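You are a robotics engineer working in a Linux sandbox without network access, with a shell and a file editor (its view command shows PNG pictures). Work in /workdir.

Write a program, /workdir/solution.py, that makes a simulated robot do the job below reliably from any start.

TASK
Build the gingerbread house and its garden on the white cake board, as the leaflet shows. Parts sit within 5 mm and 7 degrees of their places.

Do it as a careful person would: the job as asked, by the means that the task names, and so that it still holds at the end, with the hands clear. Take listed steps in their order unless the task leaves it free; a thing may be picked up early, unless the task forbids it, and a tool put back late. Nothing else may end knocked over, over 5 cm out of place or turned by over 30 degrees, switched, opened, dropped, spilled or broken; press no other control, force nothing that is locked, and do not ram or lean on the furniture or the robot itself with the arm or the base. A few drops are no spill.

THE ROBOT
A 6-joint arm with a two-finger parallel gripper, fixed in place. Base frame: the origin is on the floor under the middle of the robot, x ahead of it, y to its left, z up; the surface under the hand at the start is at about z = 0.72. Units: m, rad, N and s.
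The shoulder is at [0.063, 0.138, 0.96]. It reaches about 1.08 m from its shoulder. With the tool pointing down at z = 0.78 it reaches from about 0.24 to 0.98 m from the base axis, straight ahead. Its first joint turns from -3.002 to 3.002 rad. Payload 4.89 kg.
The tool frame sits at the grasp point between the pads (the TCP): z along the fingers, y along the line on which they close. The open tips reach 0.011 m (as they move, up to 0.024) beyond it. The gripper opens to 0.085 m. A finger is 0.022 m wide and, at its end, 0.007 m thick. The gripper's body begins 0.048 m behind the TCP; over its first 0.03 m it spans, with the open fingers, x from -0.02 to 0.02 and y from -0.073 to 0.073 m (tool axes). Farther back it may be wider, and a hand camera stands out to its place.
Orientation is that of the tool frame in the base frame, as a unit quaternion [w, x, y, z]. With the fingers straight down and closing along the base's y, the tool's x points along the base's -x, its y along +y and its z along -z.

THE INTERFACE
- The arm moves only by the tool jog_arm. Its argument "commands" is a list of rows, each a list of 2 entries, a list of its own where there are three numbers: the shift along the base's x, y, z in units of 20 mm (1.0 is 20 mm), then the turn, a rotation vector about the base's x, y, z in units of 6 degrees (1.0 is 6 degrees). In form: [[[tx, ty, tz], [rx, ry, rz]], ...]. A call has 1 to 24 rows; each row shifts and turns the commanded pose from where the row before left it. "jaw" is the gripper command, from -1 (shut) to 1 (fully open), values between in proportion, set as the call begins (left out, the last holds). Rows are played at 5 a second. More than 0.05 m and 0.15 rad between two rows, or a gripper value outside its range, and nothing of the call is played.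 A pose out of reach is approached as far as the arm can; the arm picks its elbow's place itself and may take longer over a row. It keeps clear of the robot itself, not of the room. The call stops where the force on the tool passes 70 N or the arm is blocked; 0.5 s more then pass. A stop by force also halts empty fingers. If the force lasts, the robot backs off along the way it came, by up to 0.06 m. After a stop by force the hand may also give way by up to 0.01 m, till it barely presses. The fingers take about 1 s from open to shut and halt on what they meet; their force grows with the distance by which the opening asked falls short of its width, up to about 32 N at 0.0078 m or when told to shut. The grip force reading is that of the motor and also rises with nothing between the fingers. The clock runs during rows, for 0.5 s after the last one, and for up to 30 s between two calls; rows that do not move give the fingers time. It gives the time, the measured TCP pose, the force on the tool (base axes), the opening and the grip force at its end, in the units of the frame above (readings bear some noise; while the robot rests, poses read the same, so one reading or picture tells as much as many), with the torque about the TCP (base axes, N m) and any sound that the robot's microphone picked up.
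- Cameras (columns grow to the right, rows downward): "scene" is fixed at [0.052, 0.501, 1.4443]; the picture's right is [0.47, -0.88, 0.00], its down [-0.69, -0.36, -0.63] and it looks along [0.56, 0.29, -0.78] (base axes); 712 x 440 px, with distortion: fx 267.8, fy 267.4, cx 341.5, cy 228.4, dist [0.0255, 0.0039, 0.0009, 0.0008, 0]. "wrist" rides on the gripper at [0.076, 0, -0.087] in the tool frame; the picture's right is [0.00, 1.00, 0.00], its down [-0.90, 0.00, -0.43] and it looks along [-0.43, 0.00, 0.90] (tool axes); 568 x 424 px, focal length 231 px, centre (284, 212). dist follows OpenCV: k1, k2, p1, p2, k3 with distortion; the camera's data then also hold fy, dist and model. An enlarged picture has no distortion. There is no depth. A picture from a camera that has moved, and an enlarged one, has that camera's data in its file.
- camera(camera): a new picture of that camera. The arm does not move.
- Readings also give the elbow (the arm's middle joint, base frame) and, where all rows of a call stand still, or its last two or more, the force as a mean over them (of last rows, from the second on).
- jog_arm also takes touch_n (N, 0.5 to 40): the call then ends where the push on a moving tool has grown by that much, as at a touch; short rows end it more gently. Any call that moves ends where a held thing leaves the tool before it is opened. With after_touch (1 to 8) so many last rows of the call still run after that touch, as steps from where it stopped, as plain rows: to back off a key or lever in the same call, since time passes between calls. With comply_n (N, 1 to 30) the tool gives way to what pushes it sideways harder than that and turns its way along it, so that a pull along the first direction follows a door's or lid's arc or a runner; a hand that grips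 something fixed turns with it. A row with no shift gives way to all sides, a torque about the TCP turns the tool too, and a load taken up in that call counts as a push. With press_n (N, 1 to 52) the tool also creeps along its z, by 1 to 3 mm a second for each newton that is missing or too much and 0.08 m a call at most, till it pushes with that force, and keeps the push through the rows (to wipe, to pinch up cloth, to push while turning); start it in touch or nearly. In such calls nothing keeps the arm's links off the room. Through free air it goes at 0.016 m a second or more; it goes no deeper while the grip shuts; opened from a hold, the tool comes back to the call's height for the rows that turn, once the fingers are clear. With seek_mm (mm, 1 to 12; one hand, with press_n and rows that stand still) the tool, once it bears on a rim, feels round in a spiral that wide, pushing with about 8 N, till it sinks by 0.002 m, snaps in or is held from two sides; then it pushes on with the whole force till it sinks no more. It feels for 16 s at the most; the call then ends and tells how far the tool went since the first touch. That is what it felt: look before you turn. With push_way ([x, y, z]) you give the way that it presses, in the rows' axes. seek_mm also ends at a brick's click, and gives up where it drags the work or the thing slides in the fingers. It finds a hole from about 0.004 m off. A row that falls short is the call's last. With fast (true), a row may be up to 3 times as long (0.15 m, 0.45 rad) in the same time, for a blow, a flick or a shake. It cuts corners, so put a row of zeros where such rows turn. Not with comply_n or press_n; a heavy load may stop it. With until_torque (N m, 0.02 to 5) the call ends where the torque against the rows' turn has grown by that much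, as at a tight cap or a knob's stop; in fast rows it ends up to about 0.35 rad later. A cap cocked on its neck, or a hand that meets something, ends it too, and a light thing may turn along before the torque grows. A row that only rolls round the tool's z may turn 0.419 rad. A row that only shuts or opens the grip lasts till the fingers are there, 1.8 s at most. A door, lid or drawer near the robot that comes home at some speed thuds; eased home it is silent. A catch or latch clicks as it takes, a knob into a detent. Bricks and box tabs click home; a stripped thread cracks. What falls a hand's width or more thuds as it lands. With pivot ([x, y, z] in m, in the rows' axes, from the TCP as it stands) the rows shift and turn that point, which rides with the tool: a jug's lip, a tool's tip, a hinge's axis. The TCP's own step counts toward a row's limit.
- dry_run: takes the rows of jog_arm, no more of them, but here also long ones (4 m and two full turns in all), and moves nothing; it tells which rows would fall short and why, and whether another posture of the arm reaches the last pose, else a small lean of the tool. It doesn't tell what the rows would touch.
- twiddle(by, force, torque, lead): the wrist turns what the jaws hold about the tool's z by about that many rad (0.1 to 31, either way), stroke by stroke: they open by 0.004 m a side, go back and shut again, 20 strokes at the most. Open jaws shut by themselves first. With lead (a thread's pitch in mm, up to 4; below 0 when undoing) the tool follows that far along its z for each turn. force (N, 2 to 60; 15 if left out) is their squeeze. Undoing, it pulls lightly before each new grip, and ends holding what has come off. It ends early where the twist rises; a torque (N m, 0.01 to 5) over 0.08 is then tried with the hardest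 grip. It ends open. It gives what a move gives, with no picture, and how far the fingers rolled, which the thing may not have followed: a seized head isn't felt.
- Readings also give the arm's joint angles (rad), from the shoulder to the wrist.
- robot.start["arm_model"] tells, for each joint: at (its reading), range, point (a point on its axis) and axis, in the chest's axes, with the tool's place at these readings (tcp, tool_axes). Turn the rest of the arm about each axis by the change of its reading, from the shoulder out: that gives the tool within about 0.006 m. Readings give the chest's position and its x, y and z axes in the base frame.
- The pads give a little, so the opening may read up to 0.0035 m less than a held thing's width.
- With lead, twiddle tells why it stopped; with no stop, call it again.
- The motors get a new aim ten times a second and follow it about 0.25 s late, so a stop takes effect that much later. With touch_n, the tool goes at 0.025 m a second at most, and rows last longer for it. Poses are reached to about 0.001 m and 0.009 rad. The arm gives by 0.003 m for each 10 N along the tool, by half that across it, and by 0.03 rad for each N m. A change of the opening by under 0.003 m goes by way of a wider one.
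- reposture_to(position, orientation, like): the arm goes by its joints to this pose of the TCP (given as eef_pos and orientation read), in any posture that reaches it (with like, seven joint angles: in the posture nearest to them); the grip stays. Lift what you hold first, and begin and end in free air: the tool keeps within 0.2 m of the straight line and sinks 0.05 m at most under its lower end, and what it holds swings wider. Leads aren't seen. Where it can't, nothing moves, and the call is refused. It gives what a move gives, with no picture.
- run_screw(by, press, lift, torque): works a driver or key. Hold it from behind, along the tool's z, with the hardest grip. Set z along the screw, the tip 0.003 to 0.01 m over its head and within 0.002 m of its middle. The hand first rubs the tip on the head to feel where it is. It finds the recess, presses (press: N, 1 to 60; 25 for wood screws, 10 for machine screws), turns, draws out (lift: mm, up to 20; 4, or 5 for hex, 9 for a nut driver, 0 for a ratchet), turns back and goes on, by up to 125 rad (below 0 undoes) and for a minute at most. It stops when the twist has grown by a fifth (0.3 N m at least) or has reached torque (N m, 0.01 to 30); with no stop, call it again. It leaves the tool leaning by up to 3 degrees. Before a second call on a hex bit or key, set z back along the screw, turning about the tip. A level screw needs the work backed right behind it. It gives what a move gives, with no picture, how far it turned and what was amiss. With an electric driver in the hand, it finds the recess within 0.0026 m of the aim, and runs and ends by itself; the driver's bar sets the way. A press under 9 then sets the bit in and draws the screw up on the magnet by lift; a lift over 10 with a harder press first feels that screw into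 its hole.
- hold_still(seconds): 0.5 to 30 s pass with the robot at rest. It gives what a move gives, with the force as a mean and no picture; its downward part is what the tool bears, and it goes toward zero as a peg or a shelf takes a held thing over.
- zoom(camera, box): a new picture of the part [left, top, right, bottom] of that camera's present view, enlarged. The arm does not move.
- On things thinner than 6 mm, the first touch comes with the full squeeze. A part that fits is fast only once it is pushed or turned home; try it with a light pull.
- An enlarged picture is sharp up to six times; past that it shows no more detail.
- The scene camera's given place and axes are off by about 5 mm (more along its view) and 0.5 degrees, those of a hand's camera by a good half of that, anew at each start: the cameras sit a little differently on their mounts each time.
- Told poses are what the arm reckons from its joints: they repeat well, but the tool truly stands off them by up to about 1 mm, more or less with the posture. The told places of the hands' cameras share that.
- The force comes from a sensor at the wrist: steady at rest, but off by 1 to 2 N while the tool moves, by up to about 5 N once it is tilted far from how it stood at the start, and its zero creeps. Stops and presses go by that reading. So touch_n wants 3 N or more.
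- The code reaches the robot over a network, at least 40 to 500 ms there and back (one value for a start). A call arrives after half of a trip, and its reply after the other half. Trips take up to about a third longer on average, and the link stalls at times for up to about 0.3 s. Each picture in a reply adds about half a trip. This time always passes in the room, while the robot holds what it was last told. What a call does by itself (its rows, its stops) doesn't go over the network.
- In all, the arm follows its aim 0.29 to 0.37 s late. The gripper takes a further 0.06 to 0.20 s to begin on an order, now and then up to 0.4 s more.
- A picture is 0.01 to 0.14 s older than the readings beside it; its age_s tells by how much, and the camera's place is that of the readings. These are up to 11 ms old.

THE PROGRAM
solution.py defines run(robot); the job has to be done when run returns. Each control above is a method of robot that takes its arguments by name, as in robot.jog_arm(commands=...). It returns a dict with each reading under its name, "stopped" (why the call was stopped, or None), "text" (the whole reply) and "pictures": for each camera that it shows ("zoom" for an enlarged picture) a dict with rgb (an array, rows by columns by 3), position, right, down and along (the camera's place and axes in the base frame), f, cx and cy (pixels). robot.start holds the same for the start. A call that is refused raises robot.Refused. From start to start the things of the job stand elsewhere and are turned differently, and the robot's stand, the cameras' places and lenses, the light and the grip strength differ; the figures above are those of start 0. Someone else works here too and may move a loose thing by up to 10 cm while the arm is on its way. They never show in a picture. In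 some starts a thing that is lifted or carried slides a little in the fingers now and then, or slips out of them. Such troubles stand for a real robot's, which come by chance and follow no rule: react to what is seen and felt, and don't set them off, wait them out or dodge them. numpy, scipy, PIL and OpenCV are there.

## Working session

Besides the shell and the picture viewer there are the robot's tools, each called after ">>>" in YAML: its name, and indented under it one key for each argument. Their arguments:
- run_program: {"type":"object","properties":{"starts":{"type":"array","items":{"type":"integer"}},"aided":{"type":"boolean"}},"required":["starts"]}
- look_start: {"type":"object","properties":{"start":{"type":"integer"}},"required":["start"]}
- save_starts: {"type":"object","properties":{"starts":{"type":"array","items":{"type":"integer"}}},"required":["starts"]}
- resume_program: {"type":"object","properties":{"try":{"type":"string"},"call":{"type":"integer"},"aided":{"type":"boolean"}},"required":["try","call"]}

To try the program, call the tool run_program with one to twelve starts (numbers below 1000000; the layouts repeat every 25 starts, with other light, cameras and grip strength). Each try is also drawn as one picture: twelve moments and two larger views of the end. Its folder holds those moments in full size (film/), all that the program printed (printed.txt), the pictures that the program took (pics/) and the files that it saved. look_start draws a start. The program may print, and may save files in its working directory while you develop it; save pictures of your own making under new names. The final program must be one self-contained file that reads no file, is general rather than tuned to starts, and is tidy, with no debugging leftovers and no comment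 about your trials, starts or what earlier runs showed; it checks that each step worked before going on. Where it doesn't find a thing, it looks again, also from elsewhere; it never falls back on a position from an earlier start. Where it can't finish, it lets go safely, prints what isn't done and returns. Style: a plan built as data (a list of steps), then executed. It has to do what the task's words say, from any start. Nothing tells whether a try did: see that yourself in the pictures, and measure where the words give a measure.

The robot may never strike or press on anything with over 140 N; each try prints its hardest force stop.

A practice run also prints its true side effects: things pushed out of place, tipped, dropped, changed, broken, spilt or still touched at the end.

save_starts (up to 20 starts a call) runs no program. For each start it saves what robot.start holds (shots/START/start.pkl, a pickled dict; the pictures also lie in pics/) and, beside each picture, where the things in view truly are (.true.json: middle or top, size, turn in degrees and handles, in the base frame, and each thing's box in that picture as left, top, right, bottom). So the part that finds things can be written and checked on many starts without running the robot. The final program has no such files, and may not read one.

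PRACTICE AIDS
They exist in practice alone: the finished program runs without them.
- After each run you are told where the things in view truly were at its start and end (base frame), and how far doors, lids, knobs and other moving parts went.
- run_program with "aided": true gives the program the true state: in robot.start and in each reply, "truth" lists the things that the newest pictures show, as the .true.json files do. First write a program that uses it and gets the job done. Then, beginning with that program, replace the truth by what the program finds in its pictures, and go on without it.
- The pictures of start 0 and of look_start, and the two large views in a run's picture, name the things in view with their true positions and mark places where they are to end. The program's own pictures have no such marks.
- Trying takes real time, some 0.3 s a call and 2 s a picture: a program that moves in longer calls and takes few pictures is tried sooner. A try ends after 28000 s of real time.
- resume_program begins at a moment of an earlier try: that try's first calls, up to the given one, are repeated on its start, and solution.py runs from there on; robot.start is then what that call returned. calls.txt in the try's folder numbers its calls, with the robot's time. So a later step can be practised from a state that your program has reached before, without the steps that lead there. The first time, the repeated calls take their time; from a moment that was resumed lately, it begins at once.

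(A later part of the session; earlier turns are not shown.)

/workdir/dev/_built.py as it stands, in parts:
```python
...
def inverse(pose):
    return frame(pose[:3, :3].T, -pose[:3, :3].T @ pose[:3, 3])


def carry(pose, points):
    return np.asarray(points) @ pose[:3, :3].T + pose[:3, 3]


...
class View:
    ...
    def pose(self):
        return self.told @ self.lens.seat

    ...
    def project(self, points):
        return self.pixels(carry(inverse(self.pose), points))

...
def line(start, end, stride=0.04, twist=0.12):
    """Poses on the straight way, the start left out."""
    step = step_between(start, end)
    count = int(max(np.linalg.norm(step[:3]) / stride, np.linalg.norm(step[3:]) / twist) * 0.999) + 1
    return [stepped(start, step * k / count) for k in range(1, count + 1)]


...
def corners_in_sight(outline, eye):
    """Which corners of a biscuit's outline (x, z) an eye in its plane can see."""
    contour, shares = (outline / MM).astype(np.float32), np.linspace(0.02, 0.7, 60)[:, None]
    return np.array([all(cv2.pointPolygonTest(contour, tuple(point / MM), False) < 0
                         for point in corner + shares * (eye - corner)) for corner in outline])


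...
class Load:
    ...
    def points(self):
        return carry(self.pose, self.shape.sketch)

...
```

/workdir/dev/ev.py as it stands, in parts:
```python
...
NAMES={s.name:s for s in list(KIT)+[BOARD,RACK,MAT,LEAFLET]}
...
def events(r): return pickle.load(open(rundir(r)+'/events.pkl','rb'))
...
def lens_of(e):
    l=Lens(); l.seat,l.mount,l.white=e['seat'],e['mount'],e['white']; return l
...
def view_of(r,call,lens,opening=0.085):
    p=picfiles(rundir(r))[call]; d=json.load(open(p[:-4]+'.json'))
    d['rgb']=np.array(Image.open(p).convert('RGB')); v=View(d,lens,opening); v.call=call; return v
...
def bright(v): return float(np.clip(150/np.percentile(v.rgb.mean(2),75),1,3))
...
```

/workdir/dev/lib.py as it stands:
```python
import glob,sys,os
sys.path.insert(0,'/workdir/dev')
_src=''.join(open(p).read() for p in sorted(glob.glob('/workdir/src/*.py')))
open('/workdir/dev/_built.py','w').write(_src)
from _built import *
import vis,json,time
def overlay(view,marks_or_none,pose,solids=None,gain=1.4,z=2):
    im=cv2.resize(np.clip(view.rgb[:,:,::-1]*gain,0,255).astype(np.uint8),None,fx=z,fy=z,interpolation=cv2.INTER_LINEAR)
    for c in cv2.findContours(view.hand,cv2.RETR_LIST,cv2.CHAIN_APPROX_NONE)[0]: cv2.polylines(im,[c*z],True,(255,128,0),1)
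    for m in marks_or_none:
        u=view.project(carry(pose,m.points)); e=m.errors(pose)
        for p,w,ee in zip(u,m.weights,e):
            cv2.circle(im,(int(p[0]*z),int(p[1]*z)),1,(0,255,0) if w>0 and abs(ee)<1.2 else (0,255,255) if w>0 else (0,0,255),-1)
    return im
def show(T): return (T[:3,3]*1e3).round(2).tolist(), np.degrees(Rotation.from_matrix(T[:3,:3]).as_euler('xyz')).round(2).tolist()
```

```bash
cd /workdir/runs/032_start670; awk '/^STEP right tree foot/,/^STEP left tree tip/' log.txt | cut -c1-170 | grep -v "steer" | head -120
```

```text
STEP right tree foot c408 t832 real 1031
   refit c410 tree foot merit 0.80 fill 1.00 n 89/106 moved [-0.16, 0.71, -0.1] [-0.1, -0.0, -1.7]
   plan cpu 0.5 from [345.0, 703.0, 761.0] up 1.00 lean 0>0 cost 0.12 hold [-0.0, 0.0, 61.9] [180.0, 0.0, 0.0] 
   refit c414 tree foot merit 0.91 fill 1.00 n 183/196 moved [-0.43, -0.38, 0.18] [0.1, -0.1, -0.0]
      c417 t849 follow 1 {'jaw': 4.5} z 789.7 F [0.0, 0.7, 0.4] open 6.0 sq 7.4 
   load c420 share 0.45 n 23 grip pt [0.81, -0.29, 0.01] turn(tool) [0.0, 0.0, -0.0] foot(world) [-0.33, -0.8, -0.02]
   board c420 share 1.00 n 298 [-0.04, 0.15, -0.03] [-0.0, 0.0, -0.1] True
   load c422 share 0.69 n 46 grip pt [0.03, 0.56, -0.0] turn(tool) [-0.0, 0.0, 0.2] foot(world) [-0.44, 0.36, 0.0]
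   board c422 share 1.00 n 244 [0.19, -0.21, 0.12] [-0.0, -0.0, 0.0] True
   lower c425 free at [-0.1, 0.0, 11.0] F [-0.2, 0.4, 0.4] sq 7.7
   lower c426 TOUCH at [-0.0, -0.1, 9.9] F [0.7, 0.2, 0.9] sq 7.5
   lower c430 TOUCH at [0.3, 0.2, 10.0] F [0.4, 0.9, 0.9] sq 7.8
   lower c436 TOUCH at [-0.7, 0.1, 9.6] F [0.0, 0.7, 0.9] sq 7.1
   lower c443 TOUCH at [-0.1, 0.6, 9.7] F [0.5, 0.5, 1.2] sq 8.3
   lower c448 TOUCH at [-0.2, -0.6, 9.5] F [-0.2, 2.0, 0.7] sq 7.8
   lower c455 TOUCH at [0.7, -0.1, 9.9] F [0.5, 0.7, 1.1] sq 7.8
   lower c459 TOUCH at [-1.8, -0.3, 9.0] F [0.5, 1.1, 1.1] sq 7.6
   lower c466 TOUCH at [0.5, 1.4, 13.5] F [0.5, 1.1, 1.8] sq 7.6
   lower c470 TOUCH at [-1.2, -0.5, 9.0] F [0.4, 1.2, 1.0] sq 7.6
   lower c473 TOUCH at [0.6, -0.5, 9.5] F [0.0, 1.0, 1.5] sq 7.0
   lower c476 TOUCH at [-0.3, 0.8, 9.0] F [0.3, 0.7, 1.4] sq 7.2
   lower c483 TOUCH at [-0.6, 1.4, 12.4] F [0.3, 0.6, 1.5] sq 7.7
   lower c490 TOUCH at [-0.2, -0.7, 12.3] F [-0.2, 1.5, 0.9] sq 7.4
   FEEL False h 14.2
   load c494 share 0.68 n 43 grip pt [-0.02, 0.06, -0.01] turn(tool) [0.0, 0.0, 0.0] foot(world) [-0.03, 0.05, 0.01]
   board c494 share 1.00 n 203 [-0.32, 0.11, -0.1] [0.0, 0.0, 0.1] True
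   lower c496 free at [-0.2, -0.1, 9.9] F [-0.1, 0.4, 0.6] sq 7.6
   lower c497 TOUCH at [-0.8, -0.3, 8.5] F [0.1, 0.4, 0.8] sq 7.4
   lower c504 TOUCH at [0.1, -0.4, 9.1] F [0.3, 0.5, 1.0] sq 8.0
   lower c507 TOUCH at [-1.6, -0.0, 8.4] F [1.0, 0.3, 0.9] sq 7.1
   lower c514 TOUCH at [-0.5, -0.8, 8.8] F [0.5, 0.7, 1.2] sq 7.6
   lower c518 TOUCH at [-0.7, -1.1, 8.8] F [0.6, 0.7, 0.8] sq 7.4
   lower c521 TOUCH at [1.3, -0.3, 10.7] F [0.3, 0.1, 0.8] sq 7.8
   lower c524 TOUCH at [-1.7, -0.5, 8.0] F [0.5, 0.8, 0.8] sq 7.4
   lower c528 TOUCH at [0.7, 0.4, 10.8] F [0.4, 0.4, 1.2] sq 7.5
   lower c535 TOUCH at [-0.7, -0.9, 10.7] F [-0.3, 0.2, 0.7] sq 7.5
   lower c539 TOUCH at [0.7, -0.6, 9.4] F [1.4, 0.7, 0.4] sq 8.0
   lower c542 TOUCH at [-1.0, 0.6, 11.2] F [0.6, -0.1, 0.9] sq 7.4
   lower c548 TOUCH at [0.1, 1.3, 11.2] F [0.3, 0.2, 1.1] sq 7.9
   lower c553 TOUCH at [-0.1, -1.3, 11.1] F [-0.1, 1.2, 1.4] sq 7.5
   FEEL False h 12.9
   TROUBLE Trouble its part would not go into its place
   PUTBACK c556
   load c558 share 0.56 n 48 grip pt [0.01, -0.07, 14.7] turn(tool) [-0.0, 7.5, 0.0] foot(world) [4.22, -4.11, -14.28]
   lower c560 free at [-0.1, -0.1, 9.2] F [0.1, -0.1, 0.3] sq 8.0
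   lower c561 free at [-0.1, 0.0, -5.2] F [0.2, 0.3, 0.8] sq 7.4
   FEEL False h -5.2
STEP right tree foot c564 t1096 real 1422
   refit c567 tree foot merit 0.00 fill 0.32 n 0/106 moved [-0.0, 0.0, 0.0] [-0.0, -0.0, 0.0]
   refit c569 tree foot merit 0.06 fill 0.59 n 10/72 moved [-4.26, -3.03, -0.12] [-0.0, 0.0, 0.5]
   refit c571 tree foot merit 0.01 fill 0.38 n 4/72 moved [-3.16, -0.25, -0.07] [-0.1, 0.0, 1.5]
   search_round c575 [344.0, 702.0, 762.0] 0.13 found [] leads 0
   search_round c580 [687.0, 39.0, 720.0] 0.14 found [] leads 0
   search_round c584 [560.0, 166.0, 720.0] 0.14 found [] leads 0
   search_round c588 [433.0, 294.0, 720.0] 0.14 found [] leads 0
   search_round c592 [306.0, 422.0, 720.0] 0.14 found [] leads 0
   search_round c596 [179.0, 549.0, 720.0] 0.14 found [] leads 0
   search_round c600 [52.0, 677.0, 720.0] 0.14 found [] leads 0
   search_round c605 [814.0, 166.0, 720.0] 0.14 found [] leads 0
   search_round c609 [688.0, 293.0, 720.0] 0.14 found [] leads 0
   search_round c613 [561.0, 421.0, 720.0] 0.14 found [] leads 0
   search_round c617 [434.0, 549.0, 720.0] 0.14 found [] leads 0
   search_round c621 [307.0, 676.0, 720.0] 0.14 found [] leads 0
   search_round c625 [180.0, 804.0, 720.0] 0.14 found [] leads 0
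   search_round c630 [942.0, 293.0, 720.0] 0.14 found [] leads 0
   search_round c634 [815.0, 420.0, 720.0] 0.14 found [] leads 0
   search_round c638 [688.0, 548.0, 720.0] 0.14 found [] leads 0
   search_round c642 [561.0, 676.0, 720.0] 0.14 found [] leads 0
   search_round c646 [435.0, 803.0, 720.0] 0.14 found [] leads 0
   search_round c650 [308.0, 931.0, 720.0] 0.14 found [] leads 0
   TROUBLE Trouble its part was not where it had been
STEP right tree foot c650 t1263 real 1591
   refit c652 tree foot merit 0.00 fill 0.00 n 0/106 moved [0.0, 0.0, -0.0] [0.0, 0.0, -0.0]
   board c652 share 1.00 n 165 [-0.05, -0.03, 0.08] [0.0, -0.0, -0.0] True
   search_round c656 [527.0, 522.0, 758.0] 0.13 found [] leads 0
   search_round c660 [687.0, 39.0, 720.0] 0.14 found [] leads 0
   search_round c664 [560.0, 166.0, 720.0] 0.14 found [] leads 0
   search_round c668 [433.0, 294.0, 720.0] 0.14 found [] leads 0
   search_round c672 [306.0, 422.0, 720.0] 0.14 found [] leads 0
   search_round c676 [179.0, 549.0, 720.0] 0.14 found [] leads 0
   search_round c680 [52.0, 677.0, 720.0] 0.14 found [] leads 0
   search_round c685 [814.0, 166.0, 720.0] 0.14 found [] leads 0
   search_round c689 [688.0, 293.0, 720.0] 0.14 found [] leads 0
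   search_round c693 [561.0, 421.0, 720.0] 0.14 found [] leads 0
   search_round c697 [434.0, 549.0, 720.0] 0.14 found [] leads 0
   search_round c701 [307.0, 676.0, 720.0] 0.14 found [] leads 0
   search_round c705 [180.0, 804.0, 720.0] 0.14 found [] leads 0
   search_round c710 [942.0, 293.0, 720.0] 0.14 found [] leads 0
   search_round c714 [815.0, 420.0, 720.0] 0.14 found [] leads 0
   search_round c718 [688.0, 548.0, 720.0] 0.14 found [] leads 0
   search_round c722 [561.0, 676.0, 720.0] 0.14 found [] leads 0
   search_round c726 [435.0, 803.0, 720.0] 0.14 found [] leads 1
   search_round c730 [324.0, 722.0, 762.0] 0.08 found [] leads 0
   search_round c734 [308.0, 931.0, 720.0] 0.14 found [] leads 0
   CHECK right tree foot False 0.1 mm 0.0 deg merit 0.00 [106.1, -29.9, -14.1] [0.0, 0.0, 0.0]
   search_round c739 [687.0, 39.0, 720.0] 0.14 found [] leads 0
   search_round c743 [560.0, 166.0, 720.0] 0.14 found [] leads 0
   search_round c747 [433.0, 294.0, 720.0] 0.14 found [] leads 0
   search_round c751 [306.0, 422.0, 720.0] 0.14 found [] leads 0
   search_round c755 [179.0, 549.0, 720.0] 0.14 found [] leads 0
   search_round c759 [52.0, 677.0, 720.0] 0.14 found [] leads 0
   search_round c764 [814.0, 166.0, 720.0] 0.14 found [] leads 0
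   search_round c768 [688.0, 293.0, 720.0] 0.14 found [] leads 0
   search_round c772 [561.0, 421.0, 720.0] 0.14 found [] leads 0
   search_round c776 [434.0, 549.0, 720.0] 0.14 found [] leads 0
   search_round c780 [307.0, 676.0, 720.0] 0.14 found [] leads 0
   search_round c784 [180.0, 804.0, 720.0] 0.14 found [] leads 0
   search_round c789 [942.0, 293.0, 720.0] 0.14 found [] leads 0
   search_round c793 [815.0, 420.0, 720.0] 0.14 found [] leads 0
   search_round c797 [688.0, 548.0, 720.0] 0.14 found [] leads 0
   search_round c801 [561.0, 676.0, 720.0] 0.14 found [] leads 0
   search_round c805 [435.0, 803.0, 720.0] 0.14 found [] leads 0
   search_round c809 [308.0, 931.0, 720.0] 0.14 found [] leads 0
   TROUBLE Trouble no part for it can be found and reached
STEP right tree foot c809 t1576 real 1894
   search_round c814 [687.0, 39.0, 720.0] 0.14 found [] leads 0
   search_round c818 [560.0, 166.0, 720.0] 0.14 found [] leads 0
   search_round c822 [433.0, 294.0, 720.0] 0.14 found [] leads 0
   search_round c826 [306.0, 422.0, 720.0] 0.14 found [] leads 0
   search_round c830 [179.0, 549.0, 720.0] 0.14 found [] leads 0
```

```bash
cd /workdir/dev; python3 t54.py 670:420 670:422 670:494 670:558; cp ../pics/m.png ../pics/m1.png; python3 ev.py 670 420 422 558 567
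```

```text
(no output)
```

View /workdir/pics/m1.png

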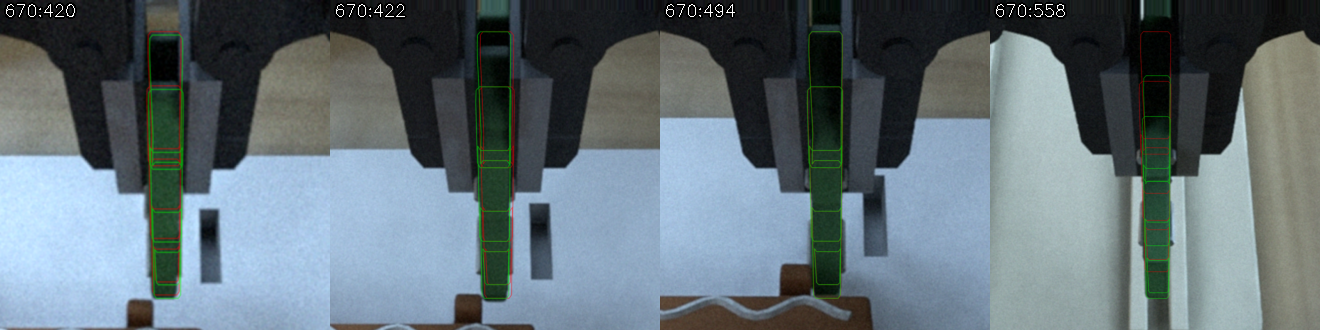

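View /workdir/pics/m.png

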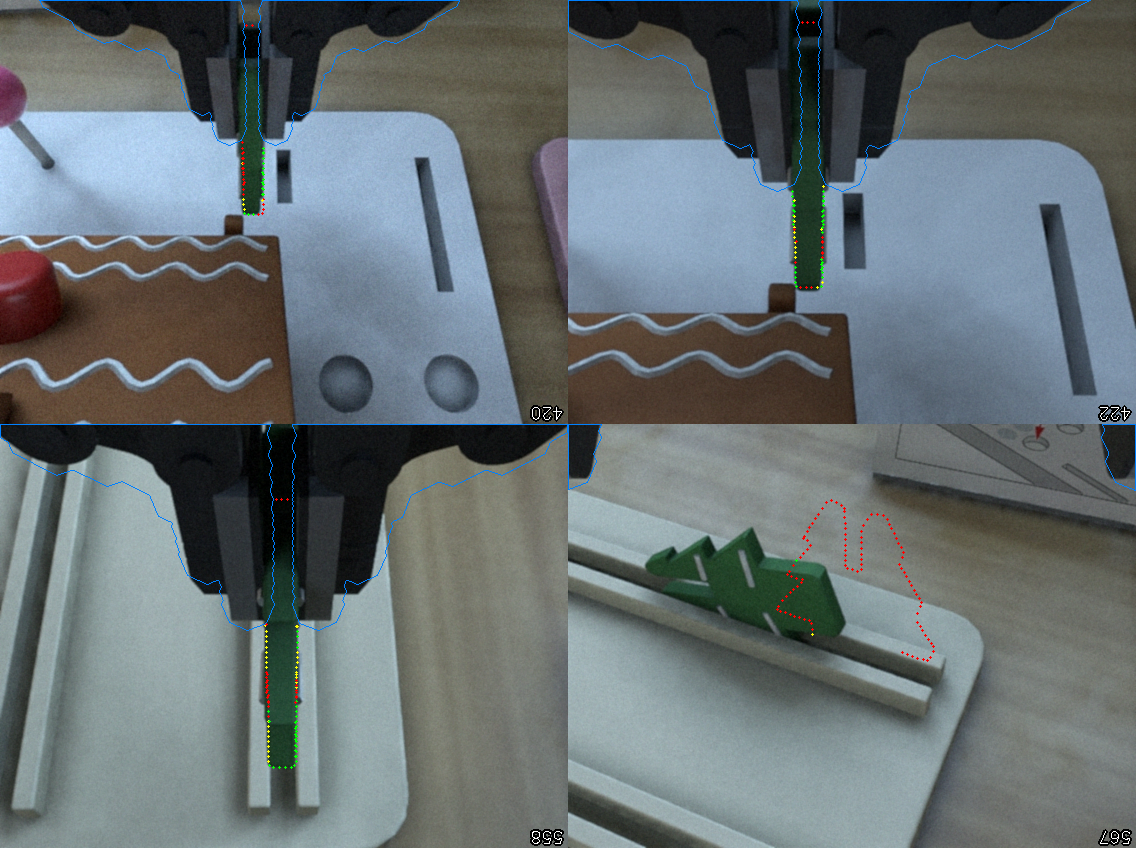

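```bash
cd /workdir/dev; grep -A12 "STEP left tree foot" ../runs/032_start670/log.txt | cut -c1-150 | head -14; cat > t60.py <<'E'
"""t60.py RUN:call... : tall raw crops of a held biscuit with the model's corners as ticks (prior red left, fit green right)"""
from ev import *
ims=[]
NEW='-n' in sys.argv
for a in [a for a in sys.argv[1:] if a!='-n']:
    r,c=a.split(':'); c=int(c); E=events(r)
    e=next(e for e in E if e['kind'] in('load','refit') and e['views'][0][0]==c); v=view_of(r,c,lens_of(e),e['views'][0][1]); sh=NAMES[e['name']]
    q=v.project(carry(e['prior'],sh.corners)); p=(q.min(0)+q.max(0))/2; h=np.ptp(q[:,1])*0.66; z=700/(2*h)
    M=np.array([[-z,0,100+z*(p[0]-.5)],[0,-z,350+z*(p[1]-.5)]])
    im=cv2.warpAffine(np.clip((v.rgb[:,:,::-1]*bright(v)*1.1/255)**0.65*255,0,255).astype(np.uint8),M,(200,700),flags=cv2.INTER_CUBIC)
    out=sh.solids[0].points.reshape(4,-1,3)[1]*(1,0,1)
    for k,col,x in (('prior',(0,0,255),(20,55)),('fitted',(0,255,0),(145,180))):
        seen=corners_in_sight(out[:,::2],carry(inverse(e[k]),v.pose[:3,3])[::2])
        for u in v.project(carry(e[k],out[seen])):
            y=int(350-z*(u[1]-p[1])); cv2.line(im,(x[0],y),(x[1],y),col,1)
    cv2.putText(im,a,(4,16),0,0.55,(0,0,0),3); cv2.putText(im,a,(4,16),0,0.55,(255,255,255),1); ims.append(im)
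cv2.imwrite('/workdir/pics/m.png',np.hstack(ims))
E
python3 t60.py 670:397 670:399 670:414 670:420 670:422 670:494 670:558 2>&1 | tail -3
```

```text
STEP left tree foot c385 t785 real 975
   refit c387 tree foot merit 0.81 fill 1.00 n 90/107 moved [-0.4, 0.94, -0.09] [-0.0, 0.1, 2.4]
   plan cpu 0.7 from [291.0, 649.0, 762.0] up 1.00 lean 0>0 cost 0.12 hold [-0.0, 0.0, 61.9] [180.0, 0.0, 180.0] 
   refit c391 tree foot merit 0.95 fill 1.00 n 194/200 moved [0.02, -0.29, 0.14] [0.1, -0.2, 0.2]
      c394 t801 follow 1 {'jaw': 4.5} z 789.6 F [0.2, 0.3, 0.5] open 6.0 sq 7.3 
   load c397 share 0.90 n 43 grip pt [0.25, 0.23, -0.0] turn(tool) [-0.0, -0.0, 0.1] foot(world) [-0.34, -0.03, 0.0]
   board c397 share 1.00 n 201 [0.64, 0.34, 0.01] [-0.0, 0.0, -0.0] True
   load c399 share 0.94 n 63 grip pt [0.15, 0.02, 0.0] turn(tool) [0.0, 0.0, 0.0] foot(world) [-0.11, -0.1, -0.0]
   board c399 share 1.00 n 242 [-0.0, -0.06, 0.07] [-0.0, -0.0, -0.0] True
   steer c401 n 2 miss [-0.12, -0.18, -0.02] yaw -0.13 F [0.2, 0.5, 0.4] 
   lower c402 free at [-0.2, -0.3, 10.4] F [0.1, 0.3, 0.4] sq 8.0
   lower c403 TOUCH at [0.1, -0.2, -0.0] F [0.1, 0.8, 0.9] sq 7.1
   FEEL True h -0.0
```

View /workdir/pics/m.png

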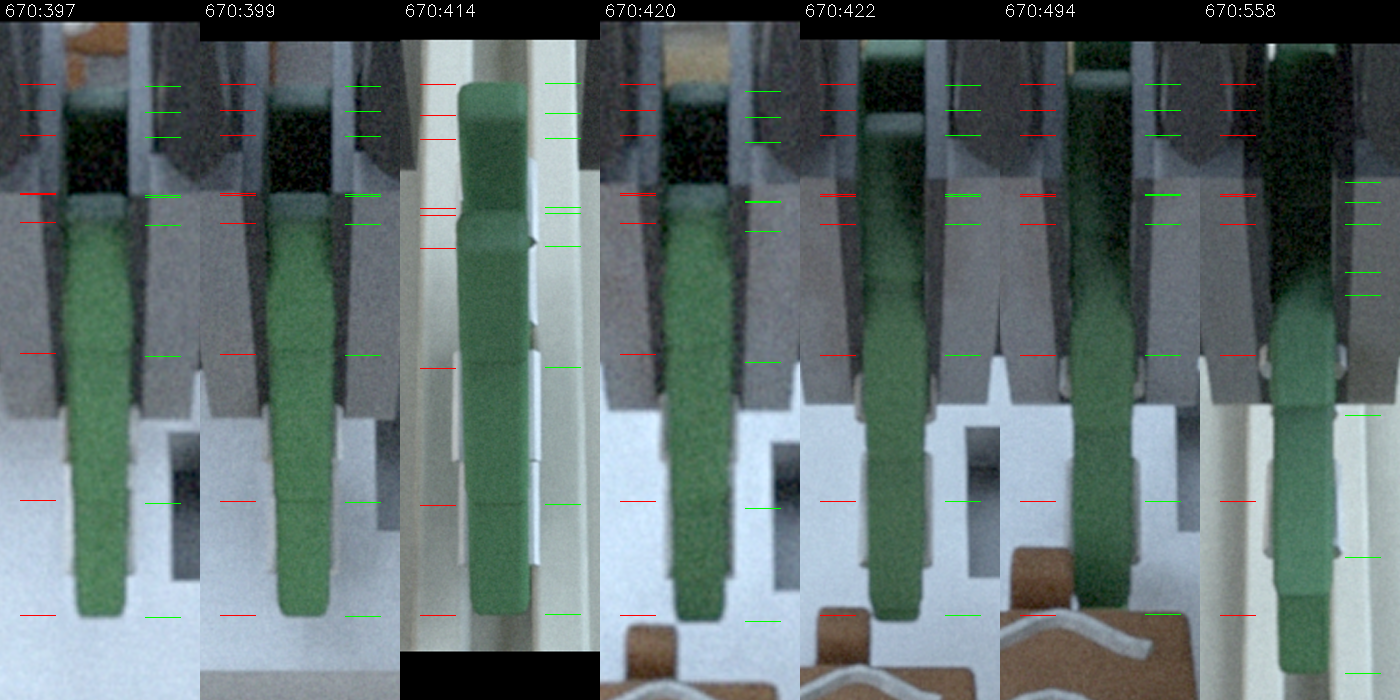

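```bash
cd /workdir/dev; awk '/^STEP front gable/,/^STEP left wall/' ../runs/032_start651/log.txt | grep -v board | cut -c1-150 | head -24; awk '/^STEP right fence/,/^END/' ../runs/032_start652/log.txt | grep "load" | cut -c1-150 | head -5;  awk '/^STEP chimney/,/^STEP left lol/' ../runs/032_start652/log.txt | cut -c1-150 | head -24; awk '/^STEP right lollipop c277/,/^STEP left tree/' ../runs/032_start673/log.txt | cut -c1-150 | tail -n +12 | head -30
```

```text
STEP front gable c108 t210 real 294
   refit c110 gable merit 0.94 fill 1.00 n 97/99 moved [-0.27, -0.3, 0.52] [-0.0, 0.1, -0.2]
   plan cpu 0.8 from [258.0, 802.0, 780.0] up 1.00 lean 0>0 cost 0.17 hold [-0.0, 0.0, 89.9] [180.0, 0.0, 0.0] 
   refit c114 gable merit 0.91 fill 1.00 n 141/150 moved [-0.63, -0.7, 0.05] [-0.2, 0.2, 0.2]
      c117 t226 follow 1 {'jaw': 4.5} z 817.6 F [0.8, 1.2, -0.0] open 6.0 sq 5.1 
   load c121 share 0.53 n 47 grip pt [-0.4, 0.07, 10.77] turn(tool) [0.0, 11.4, 0.0] foot(world) [-9.89, 10.0, -9.3]
   load c123 share 0.82 n 93 grip pt [2.13, -0.08, 0.92] turn(tool) [-0.0, 0.3, 0.1] foot(world) [-1.75, 1.67, -1.06]
   steer c124 n 1 miss [10.1, 8.77, 7.02] yaw -0.16 F [-0.1, 0.2, 0.6] TOUCHED
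   TUCK False h 22.1 F [-0.1, 0.2, 0.6]
   load c127 share 0.97 n 113 grip pt [2.17, 0.07, 7.5] turn(tool) [0.0, 0.6, 0.0] foot(world) [-0.82, 0.94, -7.8]
   steer c132 n 5 miss [-0.31, -0.04, 0.2] yaw 0.01 F [-0.1, 0.3, -1.0] 
   lower c134 free at [-1.2, -0.2, 18.7] F [0.4, 0.2, 1.3] sq 4.7
   TUCK False h 18.7 F [0.4, 0.2, 1.3]
   load c137 share 0.97 n 118 grip pt [0.3, 0.14, -0.0] turn(tool) [0.0, 1.8, 0.0] foot(world) [-1.73, 1.93, -0.22]
   steer c142 n 5 miss [0.11, -0.24, 0.3] yaw -0.01 F [-0.1, 0.1, -0.2] 
   lower c144 TOUCH at [0.9, -0.1, 14.0] F [0.7, -0.2, 0.1] sq 4.8
   TUCK False h 14.0 F [0.7, -0.2, 0.1]
   load c147 share 0.92 n 115 grip pt [0.17, 0.06, -0.01] turn(tool) [0.0, 0.0, -0.1] foot(world) [-0.1, 0.13, -0.04]
   steer c152 n 5 miss [0.68, 0.46, -0.05] yaw 0.07 F [0.3, 0.1, -0.7] 
   lower c154 TOUCH at [1.9, 0.5, 13.2] F [1.1, 0.2, -0.6] sq 4.9
   TUCK False h 13.2 F [1.1, 0.2, -0.6]
   load c157 share 0.90 n 111 grip pt [0.1, 0.06, -0.02] turn(tool) [0.0, 0.0, -0.1] foot(world) [-0.05, 0.1, -0.01]
   steer c162 n 5 miss [0.14, 0.46, -0.21] yaw 0.11 F [0.4, -0.2, -0.4] 
   lower c164 TOUCH at [1.3, 0.5, 12.5] F [0.1, 0.5, 0.2] sq 4.4
   load c689 share 0.73 n 32 grip pt [0.04, -0.4, 12.91] turn(tool) [0.0, -0.3, 0.0] foot(world) [-0.2, -0.37, -12.91]
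   load c691 share 0.67 n 48 grip pt [-0.02, 0.09, 0.01] turn(tool) [0.0, -0.0, 0.0] foot(world) [0.08, 0.04, -0.01]
   load c697 share 0.71 n 51 grip pt [-0.04, -0.02, 0.0] turn(tool) [0.0, -0.0, 0.1] foot(world) [0.01, -0.05, -0.0]
   load c707 share 0.73 n 53 grip pt [-0.02, -0.01, 0.0] turn(tool) [0.0, -0.0, 0.1] foot(world) [-0.0, -0.02, -0.0]
   load c716 share 0.74 n 54 grip pt [0.12, 0.02, 0.94] turn(tool) [-0.0, -0.6, -0.1] foot(world) [0.15, -0.14, -0.94]
STEP chimney c289 t627 real 723
   refit c291 chimney merit 0.93 fill 1.00 n 142/148 moved [-0.26, 0.35, 0.31] [0.1, -0.0, -0.2]
   plan cpu 0.7 from [749.0, 80.0, 739.0] up 1.00 lean 1>0 cost 0.15 hold [0.0, 0.0, 43.7] [180.0, 0.0, 180.0] 
   refit c295 chimney merit 0.91 fill 1.00 n 227/246 moved [-0.48, -0.07, 0.78] [-0.3, -0.2, -0.1]
      c298 t646 follow 1 {'jaw': 20.2} z 763.4 F [-0.7, 0.2, 1.1] open 22.4 sq 8.5 
   load c302 share 0.65 n 17 grip pt [-0.08, -0.0, -0.0] turn(tool) [0.0, 0.3, -0.0] foot(world) [0.05, -0.06, 0.0]
   board c302 share 1.00 n 227 [-0.35, 0.19, -0.19] [0.0, -0.0, -0.0] True
   steer c304 n 1 miss [-0.4, -0.17, 5.89] yaw 0.05 F [0.0, -0.7, 1.4] TOUCHED
   FEEL False h 10.9
   load c307 share 0.83 n 35 grip pt [-0.93, 0.0, -1.63] turn(tool) [-0.0, -2.4, 0.0] foot(world) [-1.33, 1.55, 1.66]
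   board c307 share 1.00 n 70 [0.16, -0.29, 0.02] [-0.0, -0.0, 0.0] True
   steer c308 n 1 miss [-1.94, -0.49, 7.19] yaw 0.12 F [0.3, -0.5, 1.8] TOUCHED
   FEEL False h 12.2
   TROUBLE Trouble its part would not go into its place
   PUTBACK c310
   load c313 share 0.63 n 64 grip pt [-0.33, -0.35, -0.12] turn(tool) [0.0, 0.6, 0.0] foot(world) [-0.23, -0.3, 0.12]
   steer c314 n 1 miss [1.0, 0.02, 7.23] yaw 0.11 F [-0.2, -0.9, 1.4] TOUCHED
   FEEL False h 12.2
STEP chimney c317 t683 real 791
   refit c320 chimney merit 0.95 fill 1.00 n 145/148 moved [-0.74, -0.7, -0.28] [0.2, 0.2, 0.0]
   plan cpu 0.7 from [748.0, 79.0, 739.0] up 1.00 lean 1>0 cost 0.15 hold [0.0, 0.0, 43.7] [180.0, 0.0, 180.0] 
   refit c324 chimney merit 0.90 fill 1.00 n 224/244 moved [0.16, -0.05, 0.54] [-0.3, -0.2, 0.2]
      c327 t703 follow 1 {'jaw': 20.2} z 763.4 F [-0.5, -0.4, 0.6] open 22.8 sq 7.8 
   load c331 share 0.96 n 25 grip pt [1.44, 0.0, 1.56] turn(tool) [-0.0, 0.4, 0.0] foot(world) [1.05, -1.24, -1.55]
   lower c301 TOUCH at [0.1, -0.2, 0.4] F [0.2, -1.4, 1.9] sq 6.9
   FEEL True h 0.4
   refit c306 lollipop merit 0.36 fill 0.82 n 26/51 moved [-0.27, -0.3, -0.55] [0.0, -0.2, -0.0]
   refit c308 lollipop merit 0.22 fill 0.84 n 13/38 moved [0.91, -0.06, -0.02] [-0.0, -0.6, 0.0]
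   refit c310 lollipop merit 0.14 fill 0.84 n 9/38 moved [0.02, 0.67, -0.08] [0.3, -0.1, -0.0]
   board c306 share 1.00 n 92 [0.27, 0.26, 0.1] [-0.0, -0.0, 0.0] True
   search_round c314 [646.0, 413.0, 786.0] 0.13 found [] leads 0
   search_round c318 [768.0, 20.0, 720.0] 0.14 found [] leads 0
   search_round c322 [641.0, 148.0, 720.0] 0.14 found [] leads 0
   search_round c326 [514.0, 276.0, 720.0] 0.14 found [] leads 0
   search_round c330 [387.0, 404.0, 720.0] 0.14 found [] leads 0
   search_round c334 [261.0, 531.0, 720.0] 0.14 found [] leads 0
   search_round c338 [134.0, 659.0, 720.0] 0.14 found [] leads 0
   search_round c343 [896.0, 147.0, 720.0] 0.14 found [] leads 0
   search_round c347 [769.0, 275.0, 720.0] 0.14 found [] leads 0
   search_round c351 [642.0, 403.0, 720.0] 0.14 found [] leads 0
   search_round c355 [515.0, 530.0, 720.0] 0.14 found [] leads 0
   search_round c359 [388.0, 658.0, 720.0] 0.14 found [] leads 0
   search_round c363 [262.0, 786.0, 720.0] 0.14 found [] leads 0
   search_round c368 [1023.0, 274.0, 720.0] 0.14 found [] leads 0
   search_round c372 [897.0, 402.0, 720.0] 0.14 found [] leads 0
   search_round c376 [770.0, 529.0, 720.0] 0.14 found [] leads 0
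   search_round c380 [643.0, 657.0, 720.0] 0.14 found [] leads 0
   search_round c384 [516.0, 785.0, 720.0] 0.14 found [] leads 0
   search_round c388 [389.0, 913.0, 720.0] 0.14 found [] leads 0
   CHECK right lollipop False 1.0 mm 0.2 deg merit 0.36 [112.2, 74.3, -13.7] [0.1, 0.1, -89.9]
STEP right lollipop c388 t807 real 965
   refit c390 lollipop merit 0.92 fill 0.99 n 55/55 moved [2.17, 1.37, 2.72] [-0.1, -0.2, 0.1]
   board c390 share 1.00 n 91 [-0.1, -0.08, -0.04] [-0.0, 0.0, -0.0] True
   CHECK right lollipop True 3.9 mm 0.2 deg merit 0.92 [112.6, 77.7, -10.2] [0.1, -0.2, 0.1]
```

```bash
cd /workdir/dev; python3 t60.py 651:94 651:121 651:123 651:127 651:147 663:45 652:689; cp ../pics/m.png ../pics/m1.png; python3 t54.py 652:302 652:307 652:313 652:331 673:306 673:308 673:310 673:390
```

```text
(no output)
```

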